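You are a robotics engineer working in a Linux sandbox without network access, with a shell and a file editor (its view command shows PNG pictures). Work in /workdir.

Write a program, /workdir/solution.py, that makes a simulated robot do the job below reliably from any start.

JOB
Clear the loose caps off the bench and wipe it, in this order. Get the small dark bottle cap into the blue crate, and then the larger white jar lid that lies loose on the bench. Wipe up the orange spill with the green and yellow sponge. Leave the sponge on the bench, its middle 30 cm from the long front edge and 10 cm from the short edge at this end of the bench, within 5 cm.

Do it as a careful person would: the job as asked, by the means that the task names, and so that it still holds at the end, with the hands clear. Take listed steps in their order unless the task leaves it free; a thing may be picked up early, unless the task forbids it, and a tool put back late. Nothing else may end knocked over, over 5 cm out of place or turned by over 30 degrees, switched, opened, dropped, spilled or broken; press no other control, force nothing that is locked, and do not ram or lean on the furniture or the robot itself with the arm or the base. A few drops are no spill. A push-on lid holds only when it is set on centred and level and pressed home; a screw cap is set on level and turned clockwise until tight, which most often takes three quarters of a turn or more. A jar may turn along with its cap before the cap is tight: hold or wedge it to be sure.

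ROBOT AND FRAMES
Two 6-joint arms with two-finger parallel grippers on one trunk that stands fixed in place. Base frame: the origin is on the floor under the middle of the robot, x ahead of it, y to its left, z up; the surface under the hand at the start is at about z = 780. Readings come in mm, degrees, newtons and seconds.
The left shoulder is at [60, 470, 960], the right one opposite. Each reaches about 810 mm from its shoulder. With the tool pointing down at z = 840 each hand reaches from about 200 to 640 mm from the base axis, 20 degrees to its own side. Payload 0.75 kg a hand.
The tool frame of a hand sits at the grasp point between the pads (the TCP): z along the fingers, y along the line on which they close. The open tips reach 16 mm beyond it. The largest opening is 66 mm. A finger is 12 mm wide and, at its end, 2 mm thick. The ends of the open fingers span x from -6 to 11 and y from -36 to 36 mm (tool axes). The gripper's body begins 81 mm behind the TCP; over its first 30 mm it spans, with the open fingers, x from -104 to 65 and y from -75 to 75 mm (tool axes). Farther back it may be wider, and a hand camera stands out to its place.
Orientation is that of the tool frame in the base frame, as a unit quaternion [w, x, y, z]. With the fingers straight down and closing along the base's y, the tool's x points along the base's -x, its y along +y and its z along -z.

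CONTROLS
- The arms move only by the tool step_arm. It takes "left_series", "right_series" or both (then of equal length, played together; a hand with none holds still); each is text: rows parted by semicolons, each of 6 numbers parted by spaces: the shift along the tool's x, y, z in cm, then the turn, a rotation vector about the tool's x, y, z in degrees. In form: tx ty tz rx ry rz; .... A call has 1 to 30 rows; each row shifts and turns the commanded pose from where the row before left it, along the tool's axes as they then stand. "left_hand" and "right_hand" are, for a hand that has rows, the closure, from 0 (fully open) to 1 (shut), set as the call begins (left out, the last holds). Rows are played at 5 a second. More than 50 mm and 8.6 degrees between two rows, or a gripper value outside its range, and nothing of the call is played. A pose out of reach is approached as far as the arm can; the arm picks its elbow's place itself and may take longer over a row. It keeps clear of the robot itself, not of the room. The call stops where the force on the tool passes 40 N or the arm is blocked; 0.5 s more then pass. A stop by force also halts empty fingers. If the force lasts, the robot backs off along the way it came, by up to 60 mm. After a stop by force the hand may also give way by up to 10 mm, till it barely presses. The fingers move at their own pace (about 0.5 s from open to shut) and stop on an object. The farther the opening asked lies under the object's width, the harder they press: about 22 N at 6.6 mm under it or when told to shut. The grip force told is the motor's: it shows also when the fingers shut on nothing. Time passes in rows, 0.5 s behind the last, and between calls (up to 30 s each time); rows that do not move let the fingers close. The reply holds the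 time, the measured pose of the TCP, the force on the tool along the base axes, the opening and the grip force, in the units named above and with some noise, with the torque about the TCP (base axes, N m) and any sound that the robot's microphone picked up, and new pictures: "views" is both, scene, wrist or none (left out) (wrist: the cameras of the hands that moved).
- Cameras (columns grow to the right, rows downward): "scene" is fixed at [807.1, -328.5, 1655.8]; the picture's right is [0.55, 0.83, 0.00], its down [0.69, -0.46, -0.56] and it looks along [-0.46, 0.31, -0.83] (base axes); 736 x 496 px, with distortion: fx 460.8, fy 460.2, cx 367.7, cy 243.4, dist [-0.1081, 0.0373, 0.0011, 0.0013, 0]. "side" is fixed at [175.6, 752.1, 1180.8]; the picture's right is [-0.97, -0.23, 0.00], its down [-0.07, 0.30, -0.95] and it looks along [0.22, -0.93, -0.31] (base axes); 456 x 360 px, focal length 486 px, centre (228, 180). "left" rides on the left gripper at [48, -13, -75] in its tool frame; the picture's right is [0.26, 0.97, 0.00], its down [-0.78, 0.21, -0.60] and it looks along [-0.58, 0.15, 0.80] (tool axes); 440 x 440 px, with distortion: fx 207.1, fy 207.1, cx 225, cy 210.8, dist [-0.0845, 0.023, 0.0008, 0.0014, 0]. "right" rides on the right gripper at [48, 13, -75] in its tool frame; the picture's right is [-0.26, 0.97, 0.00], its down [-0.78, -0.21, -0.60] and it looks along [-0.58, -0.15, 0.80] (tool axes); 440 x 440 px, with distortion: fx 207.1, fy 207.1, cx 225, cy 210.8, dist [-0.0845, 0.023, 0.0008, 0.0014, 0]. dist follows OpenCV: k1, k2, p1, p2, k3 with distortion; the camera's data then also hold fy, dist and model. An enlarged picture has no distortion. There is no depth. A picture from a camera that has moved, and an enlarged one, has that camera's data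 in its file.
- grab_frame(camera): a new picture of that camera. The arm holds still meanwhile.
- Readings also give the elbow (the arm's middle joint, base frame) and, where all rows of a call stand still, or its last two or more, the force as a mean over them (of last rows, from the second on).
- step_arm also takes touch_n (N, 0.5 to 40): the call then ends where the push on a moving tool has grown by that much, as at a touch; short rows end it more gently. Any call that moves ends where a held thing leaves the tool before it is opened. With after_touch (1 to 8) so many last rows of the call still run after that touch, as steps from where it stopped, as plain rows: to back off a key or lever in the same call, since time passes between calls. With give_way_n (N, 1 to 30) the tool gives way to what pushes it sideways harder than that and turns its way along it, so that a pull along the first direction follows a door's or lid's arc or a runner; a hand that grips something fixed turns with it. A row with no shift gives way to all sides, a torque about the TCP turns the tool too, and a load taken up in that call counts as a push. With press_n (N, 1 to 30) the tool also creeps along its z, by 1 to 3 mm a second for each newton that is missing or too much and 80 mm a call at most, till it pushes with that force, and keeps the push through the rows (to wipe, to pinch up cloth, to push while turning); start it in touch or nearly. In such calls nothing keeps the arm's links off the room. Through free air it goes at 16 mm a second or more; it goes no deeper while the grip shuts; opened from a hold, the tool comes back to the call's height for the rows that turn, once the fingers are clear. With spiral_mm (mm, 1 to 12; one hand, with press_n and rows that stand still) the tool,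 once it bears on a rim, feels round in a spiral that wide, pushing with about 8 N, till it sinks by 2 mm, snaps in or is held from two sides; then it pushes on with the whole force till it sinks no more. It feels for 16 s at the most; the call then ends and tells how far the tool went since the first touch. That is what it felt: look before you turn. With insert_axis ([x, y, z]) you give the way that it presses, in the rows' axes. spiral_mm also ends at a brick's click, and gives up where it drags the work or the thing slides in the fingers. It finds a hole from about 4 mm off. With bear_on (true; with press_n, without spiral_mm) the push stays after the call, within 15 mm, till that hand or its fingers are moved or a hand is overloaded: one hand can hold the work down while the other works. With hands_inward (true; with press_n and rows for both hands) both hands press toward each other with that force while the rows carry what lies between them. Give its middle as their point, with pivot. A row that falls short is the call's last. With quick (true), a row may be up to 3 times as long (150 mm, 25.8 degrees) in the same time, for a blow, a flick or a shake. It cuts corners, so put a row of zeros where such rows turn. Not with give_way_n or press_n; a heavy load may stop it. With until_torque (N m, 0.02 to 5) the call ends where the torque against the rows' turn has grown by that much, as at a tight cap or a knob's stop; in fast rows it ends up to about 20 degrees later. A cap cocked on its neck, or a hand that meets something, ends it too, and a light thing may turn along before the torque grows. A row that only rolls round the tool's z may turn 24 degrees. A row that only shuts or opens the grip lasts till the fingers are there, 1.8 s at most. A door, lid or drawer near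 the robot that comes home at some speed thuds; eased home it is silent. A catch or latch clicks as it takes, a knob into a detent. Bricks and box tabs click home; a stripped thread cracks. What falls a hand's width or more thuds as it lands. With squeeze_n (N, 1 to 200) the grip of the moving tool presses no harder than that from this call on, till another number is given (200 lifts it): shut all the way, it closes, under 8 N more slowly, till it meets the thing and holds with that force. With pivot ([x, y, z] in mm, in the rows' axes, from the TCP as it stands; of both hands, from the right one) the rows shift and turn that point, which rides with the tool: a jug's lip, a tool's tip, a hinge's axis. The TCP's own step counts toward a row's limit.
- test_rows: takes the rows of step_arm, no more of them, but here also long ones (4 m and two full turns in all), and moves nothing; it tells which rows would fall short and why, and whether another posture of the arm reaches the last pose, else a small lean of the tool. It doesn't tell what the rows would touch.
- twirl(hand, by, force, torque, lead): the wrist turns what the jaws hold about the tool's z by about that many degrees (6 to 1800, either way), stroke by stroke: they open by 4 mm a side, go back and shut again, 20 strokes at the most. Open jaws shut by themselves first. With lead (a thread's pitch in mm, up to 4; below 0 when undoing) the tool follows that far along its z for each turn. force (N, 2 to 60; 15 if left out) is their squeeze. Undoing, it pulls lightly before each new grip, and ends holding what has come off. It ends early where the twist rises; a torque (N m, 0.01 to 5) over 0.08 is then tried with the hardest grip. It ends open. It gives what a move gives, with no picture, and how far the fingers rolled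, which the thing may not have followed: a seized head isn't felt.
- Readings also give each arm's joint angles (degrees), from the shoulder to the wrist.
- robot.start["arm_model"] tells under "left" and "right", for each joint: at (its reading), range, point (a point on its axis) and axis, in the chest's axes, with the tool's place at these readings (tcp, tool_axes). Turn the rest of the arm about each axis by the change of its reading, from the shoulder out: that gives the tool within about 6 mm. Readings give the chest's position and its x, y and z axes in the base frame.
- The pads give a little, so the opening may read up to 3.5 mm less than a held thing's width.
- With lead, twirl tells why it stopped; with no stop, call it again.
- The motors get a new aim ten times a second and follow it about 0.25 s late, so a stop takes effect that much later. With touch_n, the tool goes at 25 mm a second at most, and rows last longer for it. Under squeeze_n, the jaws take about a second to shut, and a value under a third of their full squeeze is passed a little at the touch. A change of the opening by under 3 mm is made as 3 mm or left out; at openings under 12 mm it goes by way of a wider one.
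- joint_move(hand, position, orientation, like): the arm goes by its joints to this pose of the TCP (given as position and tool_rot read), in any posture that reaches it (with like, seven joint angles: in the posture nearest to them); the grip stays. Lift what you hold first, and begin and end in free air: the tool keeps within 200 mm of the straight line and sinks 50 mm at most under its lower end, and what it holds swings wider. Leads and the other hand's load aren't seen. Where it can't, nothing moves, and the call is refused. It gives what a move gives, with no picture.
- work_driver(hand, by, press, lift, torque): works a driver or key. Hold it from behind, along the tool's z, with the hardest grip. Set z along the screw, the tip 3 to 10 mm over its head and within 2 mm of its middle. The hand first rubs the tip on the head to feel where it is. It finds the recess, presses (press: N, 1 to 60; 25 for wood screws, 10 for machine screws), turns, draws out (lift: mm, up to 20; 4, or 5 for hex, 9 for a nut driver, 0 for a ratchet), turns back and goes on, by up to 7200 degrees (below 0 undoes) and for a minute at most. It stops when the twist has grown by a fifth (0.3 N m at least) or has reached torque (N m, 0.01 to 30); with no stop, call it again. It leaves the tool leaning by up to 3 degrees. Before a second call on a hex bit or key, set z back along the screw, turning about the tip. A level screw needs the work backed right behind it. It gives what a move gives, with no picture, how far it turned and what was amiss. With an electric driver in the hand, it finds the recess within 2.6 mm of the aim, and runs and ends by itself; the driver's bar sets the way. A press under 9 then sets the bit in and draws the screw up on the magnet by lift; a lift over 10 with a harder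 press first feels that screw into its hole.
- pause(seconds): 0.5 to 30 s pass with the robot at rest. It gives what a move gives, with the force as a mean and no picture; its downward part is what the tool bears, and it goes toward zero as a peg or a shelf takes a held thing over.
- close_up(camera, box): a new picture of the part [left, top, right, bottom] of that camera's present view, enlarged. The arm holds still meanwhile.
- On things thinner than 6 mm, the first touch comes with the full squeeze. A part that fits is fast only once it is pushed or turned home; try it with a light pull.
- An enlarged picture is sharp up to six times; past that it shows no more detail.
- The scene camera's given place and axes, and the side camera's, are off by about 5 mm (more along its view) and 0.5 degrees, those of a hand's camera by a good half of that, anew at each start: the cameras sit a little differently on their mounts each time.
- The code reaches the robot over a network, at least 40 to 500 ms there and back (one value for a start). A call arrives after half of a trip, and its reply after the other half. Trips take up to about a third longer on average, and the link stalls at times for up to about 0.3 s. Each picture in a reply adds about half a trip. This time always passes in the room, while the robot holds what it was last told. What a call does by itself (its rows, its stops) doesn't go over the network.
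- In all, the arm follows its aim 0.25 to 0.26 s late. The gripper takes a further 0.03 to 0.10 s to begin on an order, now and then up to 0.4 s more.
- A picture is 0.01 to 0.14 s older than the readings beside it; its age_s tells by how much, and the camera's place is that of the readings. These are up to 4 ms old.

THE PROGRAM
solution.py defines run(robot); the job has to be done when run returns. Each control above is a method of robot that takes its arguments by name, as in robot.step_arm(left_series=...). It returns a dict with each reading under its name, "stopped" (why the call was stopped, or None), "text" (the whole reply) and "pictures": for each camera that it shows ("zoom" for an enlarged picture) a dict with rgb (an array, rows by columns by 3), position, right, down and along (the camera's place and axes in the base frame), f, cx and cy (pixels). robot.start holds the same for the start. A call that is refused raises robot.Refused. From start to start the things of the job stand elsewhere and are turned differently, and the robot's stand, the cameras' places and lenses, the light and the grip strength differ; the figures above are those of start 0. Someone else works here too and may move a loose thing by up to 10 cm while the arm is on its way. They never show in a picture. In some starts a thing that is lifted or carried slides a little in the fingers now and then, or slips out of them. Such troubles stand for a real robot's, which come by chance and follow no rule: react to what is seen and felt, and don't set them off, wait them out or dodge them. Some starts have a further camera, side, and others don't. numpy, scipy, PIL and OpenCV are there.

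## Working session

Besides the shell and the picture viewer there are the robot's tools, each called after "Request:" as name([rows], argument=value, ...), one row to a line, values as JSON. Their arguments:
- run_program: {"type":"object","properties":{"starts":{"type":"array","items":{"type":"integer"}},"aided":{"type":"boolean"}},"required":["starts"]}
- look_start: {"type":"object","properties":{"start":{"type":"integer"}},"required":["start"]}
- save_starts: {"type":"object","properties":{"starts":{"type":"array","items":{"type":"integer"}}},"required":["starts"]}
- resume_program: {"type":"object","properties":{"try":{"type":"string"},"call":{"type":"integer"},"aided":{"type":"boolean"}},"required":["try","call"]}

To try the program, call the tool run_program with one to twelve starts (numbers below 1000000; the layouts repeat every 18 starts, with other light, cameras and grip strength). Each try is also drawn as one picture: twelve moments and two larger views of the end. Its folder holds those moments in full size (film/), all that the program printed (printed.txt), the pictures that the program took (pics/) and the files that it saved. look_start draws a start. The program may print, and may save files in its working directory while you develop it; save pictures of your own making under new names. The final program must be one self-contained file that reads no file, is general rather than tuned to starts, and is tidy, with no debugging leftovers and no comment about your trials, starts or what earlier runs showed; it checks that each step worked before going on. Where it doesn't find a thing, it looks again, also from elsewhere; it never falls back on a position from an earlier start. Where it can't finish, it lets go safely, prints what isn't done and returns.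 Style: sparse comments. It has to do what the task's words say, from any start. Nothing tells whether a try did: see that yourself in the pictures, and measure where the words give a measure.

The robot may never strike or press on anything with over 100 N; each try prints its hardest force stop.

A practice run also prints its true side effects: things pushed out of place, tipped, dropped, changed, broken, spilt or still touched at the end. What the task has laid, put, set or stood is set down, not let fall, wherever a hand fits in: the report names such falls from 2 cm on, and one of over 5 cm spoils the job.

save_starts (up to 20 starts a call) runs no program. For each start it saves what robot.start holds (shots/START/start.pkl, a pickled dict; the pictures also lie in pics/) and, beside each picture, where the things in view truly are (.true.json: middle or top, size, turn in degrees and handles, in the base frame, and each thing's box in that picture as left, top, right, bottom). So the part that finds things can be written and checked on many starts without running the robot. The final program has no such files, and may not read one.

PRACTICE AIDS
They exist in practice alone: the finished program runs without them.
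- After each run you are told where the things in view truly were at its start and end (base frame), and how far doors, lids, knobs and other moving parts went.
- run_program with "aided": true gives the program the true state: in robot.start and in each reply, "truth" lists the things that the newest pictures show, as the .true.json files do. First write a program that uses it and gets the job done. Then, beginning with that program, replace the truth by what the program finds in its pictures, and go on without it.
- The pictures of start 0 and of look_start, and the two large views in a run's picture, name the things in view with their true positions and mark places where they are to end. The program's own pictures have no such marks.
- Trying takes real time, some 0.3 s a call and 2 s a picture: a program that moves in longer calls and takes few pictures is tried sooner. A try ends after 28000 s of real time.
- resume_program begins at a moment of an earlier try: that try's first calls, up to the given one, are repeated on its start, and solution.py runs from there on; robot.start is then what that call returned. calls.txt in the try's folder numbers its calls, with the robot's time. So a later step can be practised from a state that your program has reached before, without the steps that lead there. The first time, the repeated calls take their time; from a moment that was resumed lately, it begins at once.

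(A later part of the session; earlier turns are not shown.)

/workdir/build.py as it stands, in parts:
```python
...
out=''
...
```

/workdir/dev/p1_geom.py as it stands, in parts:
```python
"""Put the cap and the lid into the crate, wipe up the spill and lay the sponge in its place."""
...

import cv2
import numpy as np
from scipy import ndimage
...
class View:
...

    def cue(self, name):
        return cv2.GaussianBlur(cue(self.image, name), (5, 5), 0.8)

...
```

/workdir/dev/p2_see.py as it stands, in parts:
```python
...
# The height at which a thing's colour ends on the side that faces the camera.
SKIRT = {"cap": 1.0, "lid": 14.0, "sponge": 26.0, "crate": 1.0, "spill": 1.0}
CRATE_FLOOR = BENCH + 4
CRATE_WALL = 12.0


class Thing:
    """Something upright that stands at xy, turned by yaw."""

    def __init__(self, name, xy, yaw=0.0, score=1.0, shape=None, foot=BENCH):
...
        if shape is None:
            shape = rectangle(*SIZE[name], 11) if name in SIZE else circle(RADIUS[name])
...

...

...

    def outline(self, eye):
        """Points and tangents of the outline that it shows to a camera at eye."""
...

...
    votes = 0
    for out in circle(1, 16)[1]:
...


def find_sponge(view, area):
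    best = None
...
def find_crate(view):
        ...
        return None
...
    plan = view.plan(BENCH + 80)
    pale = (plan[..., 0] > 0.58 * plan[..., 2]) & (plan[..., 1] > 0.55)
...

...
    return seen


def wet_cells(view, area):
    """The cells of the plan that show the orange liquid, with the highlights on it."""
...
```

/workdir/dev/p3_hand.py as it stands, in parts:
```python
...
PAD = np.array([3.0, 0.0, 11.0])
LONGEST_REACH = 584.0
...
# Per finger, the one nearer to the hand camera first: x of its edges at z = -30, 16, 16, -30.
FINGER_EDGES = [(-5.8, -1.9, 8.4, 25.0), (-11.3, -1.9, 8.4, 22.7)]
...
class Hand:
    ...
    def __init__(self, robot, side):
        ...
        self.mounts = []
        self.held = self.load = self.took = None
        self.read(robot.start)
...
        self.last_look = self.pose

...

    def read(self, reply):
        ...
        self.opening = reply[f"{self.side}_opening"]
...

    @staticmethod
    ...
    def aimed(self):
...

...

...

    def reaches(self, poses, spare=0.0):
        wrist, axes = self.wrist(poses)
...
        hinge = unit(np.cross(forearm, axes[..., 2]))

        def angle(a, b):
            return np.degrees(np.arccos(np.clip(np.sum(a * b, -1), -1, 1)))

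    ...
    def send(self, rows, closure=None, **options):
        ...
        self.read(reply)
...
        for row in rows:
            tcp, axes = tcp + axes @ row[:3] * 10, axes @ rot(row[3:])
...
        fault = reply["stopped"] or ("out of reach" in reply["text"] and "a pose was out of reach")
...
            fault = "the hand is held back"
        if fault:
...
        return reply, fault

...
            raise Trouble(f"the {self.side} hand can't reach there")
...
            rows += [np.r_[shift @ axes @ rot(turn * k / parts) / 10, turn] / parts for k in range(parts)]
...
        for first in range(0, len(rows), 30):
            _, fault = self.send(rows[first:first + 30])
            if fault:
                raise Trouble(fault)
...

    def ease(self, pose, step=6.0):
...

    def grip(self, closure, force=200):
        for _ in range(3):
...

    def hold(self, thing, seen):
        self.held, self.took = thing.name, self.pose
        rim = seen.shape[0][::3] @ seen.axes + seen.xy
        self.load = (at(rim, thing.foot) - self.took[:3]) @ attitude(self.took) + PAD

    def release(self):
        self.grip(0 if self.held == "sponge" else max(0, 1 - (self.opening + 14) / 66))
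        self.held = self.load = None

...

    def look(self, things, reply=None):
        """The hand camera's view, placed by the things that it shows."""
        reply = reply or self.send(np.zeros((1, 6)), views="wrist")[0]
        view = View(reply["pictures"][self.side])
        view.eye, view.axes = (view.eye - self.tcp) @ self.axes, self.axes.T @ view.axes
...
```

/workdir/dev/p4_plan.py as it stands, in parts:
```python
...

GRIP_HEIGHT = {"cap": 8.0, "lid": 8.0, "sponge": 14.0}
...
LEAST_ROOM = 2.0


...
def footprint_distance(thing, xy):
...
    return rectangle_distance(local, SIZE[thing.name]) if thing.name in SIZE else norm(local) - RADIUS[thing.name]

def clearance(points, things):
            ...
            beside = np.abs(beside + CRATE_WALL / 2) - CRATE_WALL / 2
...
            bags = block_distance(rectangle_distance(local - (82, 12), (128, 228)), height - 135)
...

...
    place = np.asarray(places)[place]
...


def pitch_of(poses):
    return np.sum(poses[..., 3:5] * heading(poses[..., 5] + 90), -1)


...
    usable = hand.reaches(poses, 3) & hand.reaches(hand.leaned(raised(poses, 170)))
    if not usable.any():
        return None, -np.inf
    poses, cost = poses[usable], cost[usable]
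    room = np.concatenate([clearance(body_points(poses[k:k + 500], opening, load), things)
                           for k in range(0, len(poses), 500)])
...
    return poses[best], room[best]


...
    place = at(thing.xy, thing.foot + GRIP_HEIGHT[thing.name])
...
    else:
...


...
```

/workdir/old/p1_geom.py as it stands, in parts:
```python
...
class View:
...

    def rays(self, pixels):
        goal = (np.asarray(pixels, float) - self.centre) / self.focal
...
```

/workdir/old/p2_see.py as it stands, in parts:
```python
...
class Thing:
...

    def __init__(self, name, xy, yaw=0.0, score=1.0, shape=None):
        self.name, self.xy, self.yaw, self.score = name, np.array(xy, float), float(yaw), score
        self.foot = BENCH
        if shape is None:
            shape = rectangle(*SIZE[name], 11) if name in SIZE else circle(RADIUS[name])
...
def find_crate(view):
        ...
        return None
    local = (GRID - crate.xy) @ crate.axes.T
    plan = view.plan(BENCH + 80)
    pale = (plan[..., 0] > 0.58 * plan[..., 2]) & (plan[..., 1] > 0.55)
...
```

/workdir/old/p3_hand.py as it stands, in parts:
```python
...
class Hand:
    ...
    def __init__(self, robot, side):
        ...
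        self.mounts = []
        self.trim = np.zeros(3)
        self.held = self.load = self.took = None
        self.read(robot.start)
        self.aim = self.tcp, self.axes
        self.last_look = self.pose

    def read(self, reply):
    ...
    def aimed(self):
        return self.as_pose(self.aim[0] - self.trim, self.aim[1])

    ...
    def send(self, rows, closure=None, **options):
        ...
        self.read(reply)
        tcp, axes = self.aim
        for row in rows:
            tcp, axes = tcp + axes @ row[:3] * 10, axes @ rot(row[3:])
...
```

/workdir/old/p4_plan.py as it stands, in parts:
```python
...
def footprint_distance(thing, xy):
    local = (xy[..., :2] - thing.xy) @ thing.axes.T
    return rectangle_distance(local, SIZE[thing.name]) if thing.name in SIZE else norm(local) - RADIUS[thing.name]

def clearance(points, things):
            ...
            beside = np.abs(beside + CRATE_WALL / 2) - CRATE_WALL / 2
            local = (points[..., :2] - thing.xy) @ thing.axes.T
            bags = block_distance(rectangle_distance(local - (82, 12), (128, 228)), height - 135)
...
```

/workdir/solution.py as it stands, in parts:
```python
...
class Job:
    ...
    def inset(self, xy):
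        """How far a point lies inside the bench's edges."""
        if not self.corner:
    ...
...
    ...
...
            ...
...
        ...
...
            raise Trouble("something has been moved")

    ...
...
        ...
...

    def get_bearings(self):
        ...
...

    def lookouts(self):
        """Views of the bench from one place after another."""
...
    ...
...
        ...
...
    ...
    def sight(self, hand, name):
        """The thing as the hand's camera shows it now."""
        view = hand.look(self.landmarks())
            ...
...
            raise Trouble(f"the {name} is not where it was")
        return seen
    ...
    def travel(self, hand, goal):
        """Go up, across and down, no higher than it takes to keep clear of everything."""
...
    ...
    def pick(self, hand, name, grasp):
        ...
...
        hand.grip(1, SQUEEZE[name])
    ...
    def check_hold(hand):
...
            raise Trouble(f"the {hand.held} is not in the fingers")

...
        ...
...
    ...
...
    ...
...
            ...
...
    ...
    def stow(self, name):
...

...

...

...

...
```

View /tmp/m.png

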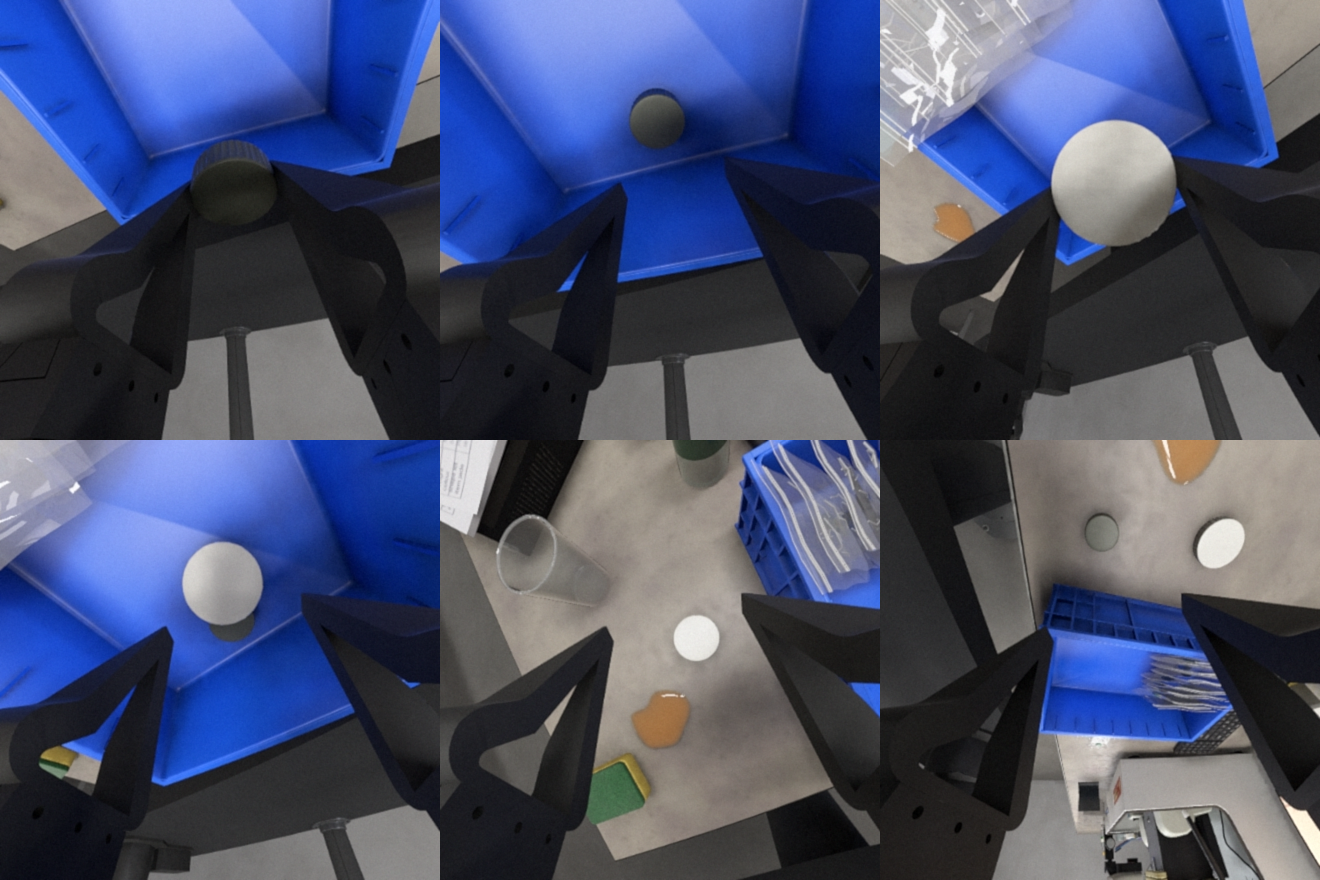

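```bash
cd /workdir && mkdir -p old && cp dev/p*.py old/ && python - <<'E'
import re
def sub(f,a,b,n=1):
    s=open(f).read()
    assert s.count(a)>=1,(f,a)
    open(f,'w').write(s.replace(a,b) if n==0 else s.replace(a,b,n))
f='dev/p1_geom.py'
s=open(f).read()
s=s[:s.index("    def rays(self")]+s[s.index("    def cue(self"):]
open(f,'w').write(s)

f='dev/p2_see.py'
sub(f,'''"spill": 1.0}


class Thing''','''"spill": 1.0}
CRATE_FLOOR = BENCH + 4
CRATE_WALL = 12.0


class Thing''')
sub(f,'''score=1.0, shape=None):
        self.name, self.xy, self.yaw, self.score = name, np.array(xy, float), float(yaw), score
        self.foot = BENCH
''','''score=1.0, shape=None, foot=BENCH):
        self.name, self.xy, self.yaw = name, np.array(xy, float), float(yaw)
        self.score, self.foot = score, foot
''')
sub(f,'''    def outline(self, eye):''','''    def local(self, points):
        return (points[..., :2] - self.xy) @ self.axes.T

    def outline(self, eye):''')
sub(f,'''def find_sponge(view, area):''','''def find_stowed(view, name, area):
    """The cap or the lid against the crate's blue floor."""
    r, g, b = np.moveaxis(cv2.GaussianBlur(view.plan(CRATE_FLOOR + HEIGHT[name]), (5, 5), 0.8), -1, 0)
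    traits = np.dstack([(b - r) / (b + 0.05), g, b])
    votes = 0
    for out in circle(1, 16)[1]:
        inner, outer = (shifted(traits, out * (RADIUS[name] + d)) for d in (-6, 9))
        light = inner[..., 1] / (outer[..., 2] + 0.05)
        fits = light > 0.5 if name == "lid" else (light > 0.1) & (light < 0.75)
        votes = votes + (fits & (inner[..., 0] < 0.3) & (outer[..., 0] > 0.33)) / 16
    votes = ndimage.uniform_filter(votes, 3)
    return next((Thing(name, xy, 0, vote, foot=CRATE_FLOOR) for xy, vote in peaks(votes * area, 1) if vote > 0.6), None)


def find_sponge(view, area):''')
sub(f,'''    local = (GRID - crate.xy) @ crate.axes.T
    plan = view''','''    local = crate.local(GRID)
    plan = view''')
sub(f,'''def wet_cells(view, area):''','''def track_crate(view, known):
    """The crate as known, unless it shows clearly better in another place."""
    seen = find_crate(view)
    if not (known and seen):
        return known or seen
    still = refine(view, known)
    if same_place(known, still) and seen.score < 1.3 * still.score:
        return known
    seen.yaw = known.yaw + (seen.yaw - known.yaw + 90) % 180 - 90
    return seen


def wet_cells(view, area):''')

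f='dev/p3_hand.py'
sub(f,'''LONGEST_REACH = 584.0
''','''LONGEST_REACH = 584.0
# Friction holds the shoulder back by about this many degrees when it changes from sinking to rising.
SHOULDER_PLAY = 1.9
''')
sub(f,'''        self.trim = np.zeros(3)
        self.held = self.load = self.took = None
        self.read(robot.start)
        self.aim = self.tcp, self.axes
        self.last_look = self.pose
''','''        self.held = self.load = self.took = None
        self.read(robot.start)
        self.aim_afresh()
        self.last_look = self.pose

    def aim_afresh(self):
        self.aim = self.command = self.tcp, self.axes
        self.trim, self.lead = np.zeros(3), 0.0
''')
sub(f,"return self.as_pose(self.aim[0] - self.trim, self.aim[1])","return self.as_pose(*self.aim)")
sub(f,'''    def reaches(self, poses, spare=0.0):
        wrist, axes = self.wrist(poses)
        upper, fore, _ = self.links
        span, out = norm(wrist), unit(at(wrist, 0))
        rise = np.arcsin(wrist[..., 2] / span)
        rise = (rise + np.arccos(np.clip((upper ** 2 + span ** 2 - fore ** 2) / (2 * upper * span), -1, 1)))[..., None]
        forearm = unit(wrist - upper * (np.cos(rise) * out + np.sin(rise) * UP))
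''','''    def upper_arm_slope(self, wrist):
        (upper, fore, _), span = self.links, norm(wrist)
        fold = np.clip((upper ** 2 + span ** 2 - fore ** 2) / (2 * upper * span), -1, 1)
        return np.arcsin(wrist[..., 2] / span) + np.arccos(fold)

    def reaches(self, poses, spare=0.0):
        wrist, axes = self.wrist(poses)
        span, slope = norm(wrist), self.upper_arm_slope(wrist)[..., None]
        forearm = unit(wrist - self.links[0] * (np.cos(slope) * unit(at(wrist, 0)) + np.sin(slope) * UP))
''')
s=open(f).read()
a=s.index("        tcp, axes = self.aim\n        for row in rows:");b=s.index("    def grip(self")
s=s[:a]+'''        tcp, axes = self.command
        for row in rows:
            tcp, axes = tcp + axes @ row[:3] * 10, axes @ rot(row[3:])
        self.command = tcp, axes
        fault = reply["stopped"] or ("out of reach" in reply["text"] and "a pose was out of reach")
        if not fault and (norm(tcp - self.tcp) > 45 or norm(rotvec(axes.T @ self.axes)) > 8):
            fault = "the hand is held back"
        if fault:
            self.aim_afresh()
        return reply, fault

    def move(self, *waypoints, step=25.0, play=SHOULDER_PLAY):
        poses = self.trace(waypoints, step)
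        if not self.reaches(poses[-1], -2):
            raise Trouble(f"the {self.side} hand can't reach there")
        wrists, _ = self.wrist(np.vstack([self.aimed, poses]))
        rises = np.degrees(np.diff(self.upper_arm_slope(wrists)))
        rows, (tcp, axes) = [], self.command
        for pose, wrist, rise in zip(poses, wrists, rises):
            self.aim = self.as_read(pose)
            self.lead = np.clip(self.lead + 5 * rise, 0, play)
            ahead = rot(self.lead * unit(np.cross(wrist, UP)))
            shift = self.shoulder + ahead @ (self.aim[0] + self.trim - self.shoulder) - tcp
            turn = rotvec(axes.T @ ahead @ self.aim[1])
            parts = int(max(norm(shift) / 47, norm(turn) / 8.3)) + 1
            rows += [np.r_[shift @ axes @ rot(turn * k / parts) / 10, turn] / parts for k in range(parts)]
            tcp, axes = tcp + shift, axes @ rot(turn)
        for first in range(0, len(rows), 30):
            _, fault = self.send(rows[first:first + 30])
            if fault:
                raise Trouble(fault)
        log("      moved", self.side, len(rows), self.pose, "off", (self.pose - self.aimed)[:5], "lead", float(self.lead), "F", self.force, self.opening)  # dev

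    def ease(self, pose, step=6.0):
        """A short move downward that also makes up for what the last one fell short by."""
        if self.lead < 0.5:
            self.trim = np.clip(self.trim + self.aim[0] - self.tcp + (self.aim[1] - self.axes) @ PAD, -12, 12)
        self.move(pose, step=step, play=0)

'''+s[b:]
s=s.replace('''        self.held = self.load = None

    def look''','''        self.held = self.load = None

    def holds(self):
        low, high = (12, 60) if self.held == "sponge" else 2 * RADIUS[self.held] + np.array([-12, 4])
        return low < self.opening < high

    def look''')
s=s.replace('''        self.force = np.array(reply[f"{self.side}_contact_force"])
''','''        self.force = np.array(reply[f"{self.side}_contact_force"])  # dev
''')
open(f,'w').write(s)

f='dev/p4_plan.py'
sub(f,'''CRATE_FLOOR = BENCH + 4
CRATE_WALL = 12.0
GRIP_HEIGHT = {"cap": 8.0, "lid": 8.0, "sponge": 14.0}
''','''GRIP_HEIGHT = {"cap": 8.0, "lid": 8.0, "sponge": 14.0}
# In the crate's axes: where the gripper has the most room. The cap leaves this spot to the lid.
LID_SPOT = np.array([-92.0, 0.0])
ENOUGH_ROOM = 14.0
LEAST_ROOM = 2.0
''')
sub(f,"    local = (xy[..., :2] - thing.xy) @ thing.axes.T\n","    local = thing.local(xy)\n")
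sub(f,"local = (points[..., :2] - thing.xy) @ thing.axes.T","local = thing.local(points)")
s=open(f).read()
s=s[:s.index("def stances(")]+'''def stances(hand, places, yaws, pitches, rolls=(0,)):
    """Poses at each place, with each yaw, pitch (about the line on which the fingers close) and roll."""
    place, yaw, pitch, roll = (v.ravel() for v in np.meshgrid(np.arange(len(places)), yaws, pitches, rolls))
    place = np.asarray(places)[place]
    return np.c_[place, pitch[:, None] * heading(yaw + 90) + roll[:, None] * heading(yaw), hand.unwound(yaw, place)]


def pitch_of(poses):
    return np.sum(poses[..., 3:5] * heading(poses[..., 5] + 90), -1)


def choose(hand, poses, things, opening, load=None, cost=0.0):
    """The pose that has ample room at the least cost, and the room that it has."""
    roll = np.sum(poses[:, 3:5] * heading(poses[:, 5]), 1)
    cost = cost + np.abs(roll) + 0.01 * np.abs(poses[:, 5] - hand.pose[5])
    usable = hand.reaches(poses, 3) & hand.reaches(hand.leaned(raised(poses, 170)))
    if not usable.any():
        return None, -np.inf
    poses, cost = poses[usable], cost[usable]
    room = np.concatenate([clearance(body_points(poses[k:k + 500], opening, load), things)
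                           for k in range(0, len(poses), 500)])
    best = np.argmax(np.minimum(room, ENOUGH_ROOM) + 0.4 * np.minimum(room, 26) - cost)
    return poses[best], room[best]


def plan_grasp(hand, thing, things, pitches=range(-44, 41, 4)):
    place = at(thing.xy, thing.foot + GRIP_HEIGHT[thing.name])
    if thing.name == "sponge":
        poses = stances(hand, [place], thing.yaw + np.array([0, 180]), pitches, range(-12, 13, 3))
    else:
        poses = stances(hand, [place], range(0, 360, 10), pitches)
    liked = -8 if hand.side == "right" else 0
    return choose(hand, poses, things, 66, cost=0.2 * np.abs(pitch_of(poses) - liked))


def plan_setting(hand, spots, foot, yaws, pitches, things, cost=0.0):
    """The best pose for setting the held thing down at one of the spots, each of which has its cost."""
    poses = stances(hand, at(spots, foot), yaws, pitches)
    poses[:, 2] -= np.min(attitude(poses)[:, 2] @ (hand.load - PAD).T, 1)
    spot = np.argmin(norm(poses[:, None, :2] - spots), 1)
    tilt = np.abs(pitch_of(poses) - pitch_of(hand.took))
    cost = np.broadcast_to(cost, len(spots))[spot] + 0.1 * tilt + 0.01 * tilt ** 2
    opening = 66 if hand.held == "sponge" else min(66, hand.opening + 14)
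    pose, room = choose(hand, poses, things, opening, hand.load, cost)
    log("setting", pose, room, pose is not None and (float(pitch_of(pose).round()), float(pitch_of(hand.took).round())))  # dev
    if room < LEAST_ROOM:
        raise Trouble(f"there is no room to set the {hand.held} down")
    return pose


def plan_stowing(hand, crate, things):
    spots = np.array([(s, t) for s in range(-104, -15, 8) for t in range(-60, 31, 15)], float)
    if hand.held == "cap":
        spots = spots[norm(spots - LID_SPOT) > RADIUS["cap"] + RADIUS["lid"] + 8]
    return plan_setting(hand, spots @ crate.axes + crate.xy, CRATE_FLOOR,
                        crate.yaw + np.arange(135, 391, 15), range(-24, 7, 6), things)


def plan_strokes(hand, wet, things):
    """Poses that lead the held sponge to and fro over the wet places, lane by lane."""
    best = (-np.inf, None)
    for overrun, yaw in itertools.product((22, 0, -20), range(0, 360, 15)):
        axes = heading(yaw + np.array([0, 90]))
        low, high = (wet @ axes.T).min(0), (wet @ axes.T).max(0)
        middle, half = (low + high) / 2, (high - low) / 2
        span = max(half[1] - 10, 6)
        lanes = np.linspace(-span, span, int(span / 14) + 2)
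        ends = np.array([-1, 1]) * max(half[0] + overrun, 20 + overrun / 2)
        corners = np.array([(end * (-1) ** k, lane) for k, lane in enumerate(lanes) for end in ends])
        level = stances(hand, at((corners + middle) @ axes, hand.took[2]), [yaw], [pitch_of(hand.took)])
        poses = hand.leaned(level)
        if hand.reaches(poses).all() and np.ptp(poses[:, 5]) < 1:
            room = clearance(body_points(poses, hand.opening, hand.load), things).min()
            tilt = norm(poses[:, 3:5] - level[:, 3:5]).max()
            merit = min(room, 22) + 0.3 * overrun - 0.5 * tilt - 0.02 * abs(poses[0, 5] - hand.pose[5])
            if room > LEAST_ROOM and merit > best[0]:
                best = merit, level
    log("strokes", best[0], best[1] is not None and (len(best[1]), best[1][0], best[1][-1]))  # dev
    if best[1] is None:
        raise Trouble("there is no room to wipe")
    return best[1]
'''
open(f,'w').write(s)
sub('dev/p1_geom.py','import cv2\n','import itertools\n\nimport cv2\n')
E
cat > dev/p5_job.py <<'E'
from p4_plan import *  # dev


SQUEEZE = {"cap": 14, "lid": 14, "sponge": 12}
# From the corner of the bench's top. A rail along the front edge stands out beyond the top.
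FRONT_RAIL = 10.0
SPONGE_PLACE = np.array([300.0 - FRONT_RAIL, -100.0])
TRIES = 8


class Job:
    def __init__(self, robot):
        self.robot = robot
        self.left, self.right = Hand(robot, "left"), Hand(robot, "right")
        self.busy = self.right
        self.things = {}
        self.corner = None
        self.let_go_at = {}
        self.spilt = self.wet = np.zeros(GRID.shape[:2], bool)

    # Seeing

    def obstacles(self, but=None):
        return [thing for name, thing in self.things.items() if name not in (but, "spill")]

    def landmarks(self):
        return [thing for name, thing in self.things.items() if name in SKIRT and thing.foot == BENCH]

    def inset(self, xy):
        """How far a point lies inside the bench's edges."""
        if not self.corner:
            return np.full(xy.shape[:-1], 99.0)
        return np.min(self.corner.local(xy) * (1, -1), -1)

    def scene(self):
        return View(self.robot.grab_frame(camera="scene")["pictures"]["scene"])

    def search_area(self, name):
        area = (self.inset(GRID) > (-60 if name == "sponge" else 0)) & (np.abs(GRID[..., 1]) < 420)
        area &= GRID[..., 0] < (800 if name in ("bottle", "glass") else 700)
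        for other in self.obstacles(name):
            if other.name not in ("cap", "lid"):
                area &= footprint_distance(other, GRID) > RADIUS.get(name, 10) - 10
        return area

    def survey(self, views, names=("sponge", "bottle", "glass", "cap", "lid")):
        """Look for the named things on the bench, and note those that are new or have moved."""
        changed = False
        for name in names:
            known, area = self.things.get(name), self.search_area(name)
            if name in (self.left.held, self.right.held) or (known and known.foot != BENCH):
                continue
            if name in ("bottle", "glass"):
                finds = [find_upright(views, name, area, known)]
            else:
                finds = [find_small(view, name, area) for view in views]
            finds = [thing for thing in finds if thing]
            if finds and not (known and any(same_place(known, thing) for thing in finds)):
                self.things[name] = max(finds, key=lambda thing: thing.score)
                changed = True
                log("survey", name, [(t.xy, round(t.yaw), round(t.score, 2)) for t in finds], "was", known and known.xy)  # dev
        return changed

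    def survey_crate(self, scene):
        known = self.things.get("crate")
        crate = track_crate(scene, known)
        if crate is not known:
            self.things["crate"] = crate
            log("survey crate", crate.xy, crate.yaw, round(crate.score, 2), "was", known and known.xy)  # dev
        return crate is not known

    def check_nothing_moved(self, hand):
        scene = self.scene()
        crate_moved = self.survey_crate(scene)
        view = hand.look(self.landmarks())
        snap(view, [None] + self.landmarks())  # dev
        if self.survey([scene, view]) or crate_moved:
            raise Trouble("something has been moved")

    def find_spill(self, views):
        area = self.search_area("spill")
        patches = [blob for view in views for blob in blobs(wet_cells(view, area), 300)[:1]]
        if patches:
            self.spilt = self.wet = max(patches, key=np.sum)
            self.things["spill"] = spill_outline(self.wet)

    def check_dry(self, hand_view):
        area = ndimage.binary_dilation(self.spilt, iterations=35) & self.search_area("spill")
        pixels = View(self.robot.start["pictures"]["scene"]).project(at(GRID[area], BENCH))
        box = [int(v) for v in np.r_[pixels.min(0) - 12, pixels.max(0) + 12]]
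        close_up = View(self.robot.close_up(camera="scene", box=box)["pictures"]["zoom"])
        self.wet = np.zeros_like(self.wet)
        for view in (close_up, hand_view):
            for patch in blobs(wet_cells(view, area), 16):
                self.wet |= patch
            log("wet", self.wet.sum() * 4, "of", self.spilt.sum() * 4)  # dev
            snap(view, [])  # dev
        if self.wet.any():
            raise Trouble("some of the spill is left")

    def get_bearings(self):
        views = [View(self.robot.start["pictures"]["scene"])]
        self.survey_crate(views[0])
        self.survey(views, ("sponge", "cap", "lid"))
        self.find_spill(views)
        views += [hand.look(self.landmarks()) for hand in (self.left, self.right)]
        lookouts = self.lookouts()
        while views[-1]:
            if "crate" not in self.things:
                self.survey_crate(views[-1])
            if "spill" not in self.things:
                self.find_spill(views)
            small = [self.things[name].xy for name in ("cap", "lid", "spill", "sponge") if name in self.things]
            self.corner = find_corner(views, np.mean(small, 0)) if small else None
            self.survey(views)
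            if self.corner and len(self.things) == len(HEIGHT):
                break
            views.append(next(lookouts, None))
        log("corner", self.corner and (self.corner.xy, self.corner.yaw))  # dev
        if not (self.corner and "crate" in self.things and "spill" in self.things):
            raise Trouble("the crate, the spill or the bench's corner can't be seen")

    def lookouts(self):
        """Views of the bench from one place after another."""
        for hand, x, y in [(self.right, 440, -60), (self.left, 480, 100), (None, 0, 0), (self.right, 520, -220),
                           (self.left, 560, 20), (self.right, 400, -240), (self.right, 460, -400)]:
            if hand:
                self.travel(hand, stances(hand, [(x, y, BENCH + 270)], [-30 * hand.sign], [20])[0])
                yield hand.look(self.landmarks())
            else:
                self.park(self.busy)
                yield self.scene()

    def locate(self, name):
        """The thing. If its place isn't known, it is searched for, first from where the hand is."""
        if name in self.things:
            return self.things[name]
        crate, spot = self.things["crate"], self.let_go_at.get(name)
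        beside = np.inf if spot is None or name == "sponge" else footprint_distance(crate, spot)
        nearby = [self.busy.look(self.landmarks()), self.scene()]
        snap(nearby[0], [])  # dev
        for views in itertools.chain([nearby], ([view] for view in self.lookouts())):
            for view in views if beside < 60 else ():
                if stowed := find_stowed(view, name, footprint_distance(crate, GRID) < -RADIUS[name]):
                    log("stowed", name, stowed.xy, round(stowed.score, 2))  # dev
                    self.things.setdefault(name, stowed)
            self.survey(views, [name])
            if name in self.things:
                return self.things[name]
        if beside > -CRATE_WALL:
            raise Trouble(f"the {name} can't be found")
        print(f"The {name} left the fingers over the crate and is nowhere on the bench, but can't be seen inside.")
        self.things[name] = Thing(name, spot, foot=CRATE_FLOOR)
        return self.things[name]

    def sight(self, hand, name):
        """The thing as the hand's camera shows it now."""
        view = hand.look(self.landmarks())
        known = self.things[name]
        seen = refine(view, known) if name == "sponge" else find_disc(view, name, norm(GRID - known.xy) < 25)
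        log("sight", name, seen and (seen.xy - known.xy, round(seen.yaw - known.yaw, 1), round(seen.score, 2)), "err", hand.error, len(hand.mounts))  # dev
        snap(view, [seen] + self.landmarks())  # dev
        if not seen or seen.score < (0.6 if name == "sponge" else 0.3) or not same_place(known, seen):
            del self.things[name]
            raise Trouble(f"the {name} is not where it was")
        return seen

    # Moving

    def travel(self, hand, goal):
        """Go up, across and down, no higher than it takes to keep clear of everything."""
        self.park(self.right if hand is self.left else self.left)
        self.busy = hand
        self.cross(hand, goal)

    def cross(self, hand, goal):
        start, best = hand.aimed, (-np.inf, None)
        for height in (0, 50, 110, 160, 200, 270):
            top = max(start[2], goal[2], BENCH + height)
            way = [raised(start, top - start[2]), raised(goal, top - goal[2]), goal]
            poses = hand.trace(way, 12)
            room = clearance(body_points(poses, hand.opening, hand.load), self.obstacles())
            margin = room.min() - min(22, room[0] - 3, room[-1] - 3) - 500 * np.mean(~hand.reaches(poses, -2))
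            if margin > best[0]:
                best = margin, way
            if margin >= 0:
                break
        log("travel", hand.side, goal, "via", best[1][0][2], "margin", best[0])  # dev
        hand.move(*best[1], step=18 if hand.held else 28)

    def park(self, hand):
        rest = np.array([250, hand.sign * 390, BENCH + 280, 0, 0, 0.0])
        if norm(hand.pose[:3] - rest[:3]) > 40:
            self.cross(hand, rest)

    def pick(self, hand, name, grasp):
        self.travel(hand, raised(grasp, 170))
        if hand.opening < 64:
            hand.grip(0)
        self.check_nothing_moved(hand)
        above = HEIGHT[name] - GRIP_HEIGHT[name] + 5
        hand.move(raised(grasp, above + 50), step=18)
        for gap in (16, 8, 5, 4, 4, 4, 4):
            seen = self.sight(hand, name)
            turn = (seen.yaw - grasp[5] + 90) % 180 - 90 if name == "sponge" else 0
            grasp = np.r_[seen.xy, grasp[2:5], grasp[5] + turn]
            miss = (hand.pose[:2] - seen.xy) @ heading(grasp[5] + np.array([0, 90])).T
            log("   miss", miss, hand.pose[2] - grasp[2] - above)  # dev
            if gap < 8 and np.all(np.abs(miss) < ((5, 0.8) if name == "sponge" else (2.5, 2))):
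                break
            hand.ease(raised(grasp, above + gap))
        hand.ease(raised(grasp, above / 2), step=3)
        hand.ease(grasp, step=3)
        if hand.pose[2] > grasp[2] + 2:
            hand.ease(grasp)
        if hand.pose[2] > grasp[2] + 5:
            raise Trouble(f"the fingers don't get down beside the {name}")
        hand.grip(1, SQUEEZE[name])
        log("   gripped", hand.opening, hand.pose - grasp, hand.force)  # dev
        hand.hold(self.things.pop(name), seen)
        self.check_hold(hand)
        hand.move(raised(grasp, 25), step=6)
        self.check_hold(hand)

    @staticmethod
    def check_hold(hand):
        if not hand.holds():
            raise Trouble(f"the {hand.held} is not in the fingers")

    def put(self, hand, pose):
        """Lower what the hand holds to that pose, let go of it and draw back."""
        hand.move(raised(pose, 18), step=14, play=0)
        hand.ease(raised(pose, 7))
        hand.ease(raised(pose, -1.5), step=3)
        if hand.pose[2] > pose[2] + 4:
            hand.ease(raised(pose, -1.5))
        self.check_hold(hand)
        log("   put", hand.pose - pose, hand.force)  # dev
        if hand.pose[2] > pose[2] + 12:
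            raise Trouble(f"something is in the way of the {hand.held}")
        self.let_go_at[hand.held] = hand.pose[:2]
        hand.release()
        hand.move(raised(pose, 30), step=5)
        hand.move(raised(pose, 90), step=14)

    def back_off(self):
        """After trouble: get the hand up into free air, and note whether it still holds anything."""
        hand = self.busy
        hand.send(np.zeros((4, 6)))
        if hand.held and not hand.holds():
            self.let_go_at[hand.held] = hand.pose[:2]
            hand.held = hand.load = None
        height = BENCH + (40 if hand.held else 120) - hand.pose[2]
        if height > 10:
            hand.move(raised(hand.aimed, height), step=8)
        if not hand.held and hand.opening < 64:
            hand.grip(0)

    def attempt(self, step, *arguments, tries=TRIES):
        for _ in range(tries):
            try:
                step(*arguments)
                return True
            except (Trouble, self.robot.Refused) as trouble:
                print(f"Trouble: {trouble}")
                log("TROUBLE", trouble)  # dev
                with contextlib.suppress(Trouble, self.robot.Refused):
                    self.back_off()
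        return False

    # The steps

    def stowed(self, name):
        return name in self.things and self.things[name].foot == CRATE_FLOOR

    def stow(self, name):
        """Get the cap or the lid into the crate, by way of the left hand if it lies badly for the right."""
        if not self.busy.held:
            self.locate(name)
            if self.stowed(name):
                return
            self.fetch(name)
        if self.left.held:
            self.pass_over()
            self.fetch(name, passed=True)
        pose = plan_stowing(self.right, self.things["crate"], self.obstacles())
        log("   in crate at", self.things["crate"].local(pose))  # dev
        self.travel(self.right, raised(pose, 135))
        self.check_nothing_moved(self.right)
        self.put(self.right, pose)
        self.locate(name)
        if not self.stowed(name):
            raise Trouble(f"the {name} is not in the crate")

    def fetch(self, name, passed=False):
        thing, others = self.locate(name), self.obstacles(name)
        options = [(self.right, range(-32, 9, 4), ENOUGH_ROOM), (self.left, range(-44, 41, 4), LEAST_ROOM),
                   (self.right, range(-44, 41, 4), LEAST_ROOM)]
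        for hand, pitches, least in options[::2] if passed else options:
            grasp, room = plan_grasp(hand, thing, others, pitches)
            log("grasp", name, hand.side, grasp, room)  # dev
            if room >= least:
                return self.pick(hand, name, grasp)
        raise Trouble(f"no hand can get at the {name}")

    def pass_over(self):
        """Have the left hand set its load down where the right hand has room to take it."""
        hand, name, others = self.left, self.left.held, self.obstacles()
        free = (ndimage.distance_transform_edt(~self.wet) * CELL > RADIUS[name] + 16) & (self.inset(GRID) > RADIUS[name] + 25)
        free &= (norm(GRID - self.right.shoulder[:2]) < LONGEST_REACH + 50) & (norm(GRID - hand.shoulder[:2]) < LONGEST_REACH + 110)
        for other in others:
            free &= footprint_distance(other, GRID) > RADIUS[name] + 15
        spots = GRID[::7, ::7][free[::7, ::7]]
        if not len(spots):
            raise Trouble(f"there is no place to pass the {name} over")
        room = np.array([plan_grasp(self.right, Thing(name, spot), others, range(-20, 9, 4))[1] for spot in spots])
        cost = 0.02 * norm(spots - hand.pose[:2]) - np.clip(room, -99, 24) - 0.05 * np.minimum(self.inset(spots), 90)
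        pitches = np.clip(pitch_of(hand.took) + np.array([-8, 0, 8]), -44, 40)
        pose = plan_setting(hand, spots, BENCH, range(0, 360, 15), pitches, others, cost)
        self.travel(hand, raised(pose, 25))
        self.put(hand, pose)

    def sponge_goal(self):
        return self.corner.xy + SPONGE_PLACE @ self.corner.axes

    def sponge_in_place(self):
        return "sponge" in self.things and bool(self.corner) and norm(self.things["sponge"].xy - self.sponge_goal()) < 28

    def wipe(self):
        """Wipe until the bench is dry, and leave the sponge in its place."""
        hand = self.left
        if not hand.held:
            sponge = self.locate("sponge")
            if self.wet.any() or not self.sponge_in_place():
                grasp, room = plan_grasp(hand, sponge, self.obstacles("sponge"))
                log("grasp sponge", grasp, room)  # dev
                if room < LEAST_ROOM:
                    raise Trouble("the hand can't get at the sponge")
                self.pick(hand, "sponge", grasp)
        if hand.held:
            if self.wet.any():
                self.scrub(hand)
            shifts = np.vstack([[0, 0], circle(8, 8)[0], circle(16, 8)[0]])
            pose = plan_setting(hand, self.sponge_goal() + shifts, BENCH, range(0, 360, 10),
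                                pitch_of(hand.took) + np.arange(-24, 25, 3), self.obstacles(), 0.3 * norm(shifts))
            self.travel(hand, raised(pose, 25))
            self.check_dry(hand.look(self.landmarks()))
            self.put(hand, pose)
            self.locate("sponge")
        self.travel(hand, stances(hand, [at(GRID[self.spilt].mean(0) + (70, 0), BENCH + 200)], [0], [20])[0])
        self.check_dry(hand.look(self.landmarks()))
        log("sponge off", self.things["sponge"].xy - self.sponge_goal())  # dev
        if not self.sponge_in_place():
            raise Trouble("the sponge is not in its place")

    def scrub(self, hand):
        strokes = plan_strokes(hand, GRID[self.wet], self.obstacles())
        self.travel(hand, raised(strokes[0], 25))
        self.things.pop("spill", None)
        hand.ease(raised(strokes[0], 10))
        strokes = raised(strokes, -7)
        hand.ease(strokes[0])
        for way in (strokes[1:], strokes[-2::-1]):
            hand.move(*way, step=10, play=SHOULDER_PLAY / 2)
            self.check_hold(hand)
        hand.move(raised(strokes[0], 32), step=6)

    def set_back(self, hand):
        self.travel(hand, raised(hand.took, 25))
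        self.put(hand, hand.took)

    def finish(self):
        if self.busy.held:
            self.attempt(lambda: self.busy.held and self.set_back(self.busy), tries=3)
        self.attempt(self.park, self.busy, tries=3)
        done = {"put the cap into the crate": self.stowed("cap"),
                "put the lid into the crate": self.stowed("lid"),
                "wipe up the spill": self.spilt.any() and not self.wet.any(),
                "leave the sponge in its place": self.sponge_in_place()}
        left_over = [words for words in done if not done[words]]
        print("Not done: " + "; ".join(left_over) if left_over else "Done.")


def run(robot):
    job = Job(robot)
    if job.attempt(job.get_bearings, tries=2) and job.attempt(job.stow, "cap") and job.attempt(job.stow, "lid"):
        job.attempt(job.wipe)
    job.finish()


E
sed -i 's/^import itertools/import contextlib\nimport itertools/' dev/p1_geom.py; python build.py && python -m pyflakes solution.py 2>&1 | head
```

```text
1265 lines
python3.13: No module named pyflakes
```

```bash
cd /workdir && cat > dev/ed.py <<'E'
def sub(f,a,b,n=1):
    f='dev/'+{1:'p1_geom',2:'p2_see',3:'p3_hand',4:'p4_plan',5:'p5_job',0:'hook'}[f]+'.py'
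    s=open(f).read()
    assert s.count(a)==n,(f,s.count(a),a)
    open(f,'w').write(s.replace(a,b))
E
python - <<'E'
import sys;sys.path.insert(0,'dev')
from ed import sub
sub(3,'''    def look(self, things, reply=None):''','''    def look(self, things):''')
sub(3,'''        reply = reply or self.send(np.zeros((1, 6)), views="wrist")[0]''','''        reply, _ = self.send(np.zeros((1, 6)), views="wrist")''')
sub(5,'''        views = [View(self.robot.start["pictures"]["scene"])]''','''        views = [self.scene()]''')
E
cat > dev/t_mock.py <<'E'
"""Planning only: perfect arm, vision stubbed."""
import sys;sys.path[:0]=['dev','.']
import builtins
from t_plan import *
LOG=[]
builtins.log=lambda *a:LOG.append(a);builtins.snap=lambda *a:None
np.set_printoptions(precision=0,suppress=True,linewidth=220,legacy='1.25')
from p5_job import *
Hand.look=lambda self,things:None
class Bot:
    class Refused(Exception):pass
    def __init__(s,st):s.start=st;s.r=dict(st);s.r.update(stopped=None,text='');s.t=0;s.width=0
    def step_arm(s,**k):
        for h in('left','right'):
            if h+'_series' in k:
                p=np.array(s.r[h+'_position']);A=Rotation.from_quat(np.roll(s.r[h+'_tool_rot'],-1)).as_matrix()
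                for x in k[h+'_series'].split(';'):
                    row=np.array(x.split(),float);assert norm(row[:3])<=5 and norm(row[3:])<=8.6
                    p=p+A@row[:3]*10;A=A@rot(row[3:]);s.t+=.2
                s.t+=1
                s.r[h+'_position']=p;s.r[h+'_tool_rot']=np.roll(Rotation.from_matrix(A).as_quat(),1)
                if h+'_hand' in k:s.r[h+'_opening']=max(s.width,66*(1-k[h+'_hand']))
        return s.r
class J(Job):
    def check_nothing_moved(s,h):pass
    def sight(s,h,n):s.robot.width={'cap':36.6,'lid':55,'sponge':31}[n];return s.things[n]
    def check_dry(s,v):s.wet=np.zeros_like(s.wet)
    def locate(s,n):
        if n not in s.things:
            xy=s.let_go_at[n];s.things[n]=Thing(n,xy,s.busy.pose[5],foot=CRATE_FLOOR if footprint_distance(s.things['crate'],xy)<0 else BENCH)
        return s.things[n]
def go(s,seed=None,verbose=True):
    r,W,T=world(s);b=Bot(r.start);j=J(b);j.things=W;LOG.clear()
    j.find_spill([View(r.start['pictures']['scene'])]);j.corner=Thing('corner',T['bench'][0][:2]+[16,0],0,shape=());note=''
    if seed is not None:
        g=np.random.default_rng(seed*100+s);n=['cap','lid','sponge'][seed%3]
        while 1:
            xy=W[n].xy+heading(g.uniform(0,360))*g.uniform(50,100);rad=RADIUS.get(n,45)
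            if j.inset(xy)>rad and all(footprint_distance(o,xy)>rad+3 for o in j.obstacles(n)):break
        W[n].xy=xy;W[n].yaw+=g.uniform(-30,30);note=f'{n}->{xy}'
        for h in(j.left,j.right):h.error=g.normal(size=7)*[6,6,2,2,2,.5,3]
    t=time.time()
    ok=j.attempt(j.stow,'cap',tries=1) and j.attempt(j.stow,'lid',tries=1) and j.attempt(j.wipe,tries=1)
    line=f'{s} {note} ok={ok} sim{b.t:.0f} cpu{time.time()-t:.0f} '
    for a in LOG:
        if a[0]=='grasp' and a[3] is not None and a[4]>2:line+=f'| {a[1]} {a[2][0]} p{pitch_of(a[3]):.0f} r{a[4]:.0f} '
        if a[0]=='grasp sponge' and a[1] is not None:line+=f'| sp p{pitch_of(a[1]):.0f}/{norm(a[1][3:5]):.0f} r{a[2]:.0f} '
        if a[0]=='setting' and a[1] is not None:line+=f'set{a[1][:2]} p{a[3][0]:.0f} r{a[2]:.0f} '
        if a[0]=='   in crate at':line+=f'@{a[1]} '
        if a[0]=='strokes':line+=f'wipe{a[1]:.0f} '
        if a[0]=='travel' and a[-1]<0:line+=f'TRAVEL{a[-1]:.0f} '
    print(line,flush=True)
if __name__=='__main__':
    for seed in [int(a) for a in sys.argv[1:]] or [None]:
        for s in range(18):go(s,seed)
E
time python dev/t_mock.py
```

```text
0  ok=True sim251 cpu3 | cap r p-8 r28 set[ 365. -275.] p0 r13 @[-48. -60.] | lid r p-32 r14 | lid l p-24 r30 set[422. -16.] p-24 r28 | lid r p-20 r26 set[ 335. -210.] p-12 r20 @[-88.  -0.] | sp p0/0 r99 wipe28 set[550. 170.] p3 r27 
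1  ok=True sim250 cpu3 | cap r p-8 r26 set[ 369. -264.] p0 r13 @[-48. -60.] | lid r p-32 r13 | lid l p-24 r30 set[450.  -2.] p-24 r37 | lid r p-20 r24 set[ 339. -198.] p-12 r20 @[-88.  -0.] | sp p0/0 r99 wipe28 set[550. 170.] p3 r27 
2  ok=True sim251 cpu2 | cap r p-4 r20 set[ 428. -248.] p0 r12 @[-48. -60.] | lid l p-32 r24 set[408.  40.] p-32 r42 | lid r p-12 r26 set[ 394. -184.] p-12 r20 @[-88.  -0.] | sp p0/0 r99 wipe24 set[600. 170.] p12 r39 
3  ok=True sim236 cpu3 | cap r p-8 r29 set[ 469. -154.] p0 r13 @[-48. -60.] | lid r p-32 r13 | lid l p-24 r35 set[422. -30.] p-24 r32 | lid r p-8 r27 set[ 510. -214.] p-6 r21 @[-88.  -0.] | sp p0/0 r99 wipe28 set[550. 170.] p0 r28 
4  ok=True sim189 cpu1 | cap r p-8 r26 set[ 453. -217.] p0 r13 @[-48. -60.] | lid r p-4 r26 set[ 477. -285.] p0 r22 @[-88.   0.] | sp p0/0 r99 wipe23 set[550. 120.] p6 r27 
5  ok=True sim249 cpu2 | cap r p-8 r27 set[ 364. -273.] p0 r13 @[-48. -60.] | lid r p-32 r12 | lid l p-24 r28 set[408. -16.] p-24 r27 | lid r p-20 r27 set[ 334. -207.] p-12 r20 @[-88.   0.] | sp p0/0 r99 wipe28 set[550. 170.] p0 r28 
6  ok=True sim235 cpu2 | cap r p-8 r28 set[ 450. -239.] p-18 r13 @[-32. -15.] | lid l p-32 r33 set[450. -16.] p-32 r44 | lid r p-20 r28 set[ 450. -239.] p-18 r13 @[-32. -15.] | sp p0/0 r99 wipe23 set[600. 170.] p12 r39 
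7  ok=True sim205 cpu1 | cap r p-8 r26 set[ 368. -315.] p0 r13 @[-48. -60.] | lid r p-32 r17 set[ 333. -233.] p-24 r14 @[-96.  15.] | sp p0/0 r78 wipe24 set[550. 120.] p6 r27 
8  ok=True sim243 cpu2 | cap r p-8 r27 set[ 349. -271.] p0 r13 @[-48. -60.] | lid r p-24 r9 | lid l p-24 r33 set[464.  12.] p-24 r61 | lid r p-16 r28 set[ 319. -205.] p-12 r20 @[-88.  -0.] | sp p0/0 r65 wipe28 set[550. 170.] p0 r28 
9  ok=True sim259 cpu2 | cap r p-8 r26 set[ 361. -259.] p0 r13 @[-48. -60.] | lid l p-36 r28 set[380.  12.] p-36 r27 | lid r p-16 r29 set[ 315. -204.] p-12 r20 @[-88.  -0.] | sp p0/0 r99 wipe25 set[550. 170.] p3 r27 
10  ok=True sim242 cpu2 | cap r p-16 r17 set[ 429. -162.] p-24 r14 @[-24. -15.] | lid r p-32 r6 | lid l p-12 r26 set[380.  54.] p-12 r43 | lid r p-12 r29 set[ 491. -184.] p-6 r23 @[-88.   0.] | sp p0/0 r99 wipe29 set[550. 220.] p-0 r28 
11  ok=True sim243 cpu2 | cap r p-8 r26 set[ 365. -257.] p0 r13 @[-48. -60.] | lid r p-32 r7 | lid l p24 r28 set[394.  12.] p24 r65 | lid r p-4 r27 set[ 334. -192.] p0 r22 @[-88.  -0.] | sp p0/0 r79 wipe28 set[550. 170.] p0 r28 
12  ok=True sim232 cpu2 | cap r p0 r16 set[436. -77.] p0 r11 @[-48. -60.] | lid l p-16 r27 set[338.  82.] p-16 r49 | lid r p-12 r25 set[ 477. -137.] p-12 r20 @[-88.  -0.] | sp p0/0 r99 wipe26 set[550. 220.] p-3 r25 
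13  ok=True sim285 cpu2 | cap r p-32 r11 | cap l p-8 r27 set[394.  68.] p-8 r37 | cap r p-16 r25 set[ 453. -135.] p-24 r14 @[-24. -15.] | lid l p-24 r32 set[394.  68.] p-24 r72 | lid r p-16 r25 set[ 519. -140.] p-6 r24 @[-88.   0.] | sp p0/0 r99 wipe28 set[600. 220.] p6 r27 
14  ok=True sim238 cpu2 | cap r p0 r16 set[445. -70.] p0 r11 @[-48. -60.] | lid l p-16 r30 set[338.  82.] p-16 r51 | lid r p-12 r26 set[ 490. -126.] p-12 r20 @[-88.   0.] | sp p0/0 r99 wipe28 set[550. 220.] p-0 r28 
15  ok=True sim242 cpu2 | cap r p0 r16 set[ 363. -217.] p0 r11 @[-48. -60.] | lid l p12 r26 set[366.  68.] p12 r58 | lid r p-12 r28 set[ 332. -152.] p-12 r20 @[-88.  -0.] | sp p0/0 r76 wipe28 set[550. 220.] p0 r28 
16  ok=True sim256 cpu2 | cap r p-8 r24 set[ 358. -247.] p0 r13 @[-48. -60.] | lid l p28 r30 set[380. -16.] p28 r28 | lid r p-8 r25 set[ 324. -183.] p-6 r21 @[-88.  -0.] | sp p0/0 r99 wipe27 set[550. 170.] p-0 r28 
17  ok=True sim189 cpu2 | cap r p-8 r29 set[ 426. -165.] p0 r13 @[-48. -60.] | lid r p-24 r26 set[ 459. -230.] p-12 r20 @[-88.   0.] | sp p0/0 r99 wipe28 set[550. 170.] p-0 r28 
real	0m44.087s
user	0m45.851s
sys	0m0.721s
```

```bash
cd /workdir && python - <<'E'
import sys;sys.path.insert(0,'dev')
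from ed import sub
sub(3,'''        rim = seen.shape[0][::3] @ seen.axes + seen.xy
        self.load = (at(rim, thing.foot) - self.took[:3]) @ attitude(self.took) + PAD''','''        rim = thing.shape[0][::3] @ thing.axes
        underside = at(thing.xy + np.vstack([rim, rim[::3] / 3]), thing.foot)
        self.load = (underside - self.took[:3]) @ attitude(self.took) + PAD''')
sub(3,"def hold(self, thing, seen):","def hold(self, thing):")
sub(5,"        hand.hold(self.things.pop(name), seen)\n","        del self.things[name]\n        hand.hold(seen)\n")
E
(python dev/t_mock.py 0 1 2 3 4 5 > /tmp/a.txt & python dev/t_mock.py 6 7 8 9 10 11 > /tmp/b.txt; wait); cat /tmp/a.txt /tmp/b.txt | grep -c ok=True; cat /tmp/a.txt /tmp/b.txt | grep -E "Trouble|False|TRAVEL|Error" | cut -c1-230; python build.py
```

```text
211
Trouble: no hand can get at the lid
0 lid->[531. -89.] ok=False sim49 cpu0 | cap r p-8 r28 set[ 365. -275.] p0 r13 @[-48. -60.] 
Trouble: no hand can get at the lid
8 lid->[540. -84.] ok=False sim49 cpu0 | cap r p-8 r27 set[ 349. -271.] p0 r13 @[-48. -60.] 
Trouble: no hand can get at the lid
15 lid->[530. -36.] ok=False sim48 cpu0 | cap r p0 r16 set[ 363. -217.] p0 r11 @[-48. -60.] 
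Trouble: no hand can get at the lid
1 lid->[576. -66.] ok=False sim49 cpu0 | cap r p-8 r26 set[ 369. -264.] p0 r13 @[-48. -60.] 
Trouble: no hand can get at the lid
17 lid->[569. -65.] ok=False sim52 cpu0 | cap r p-8 r29 set[ 426. -165.] p0 r13 @[-48. -60.] 
1267 lines
```

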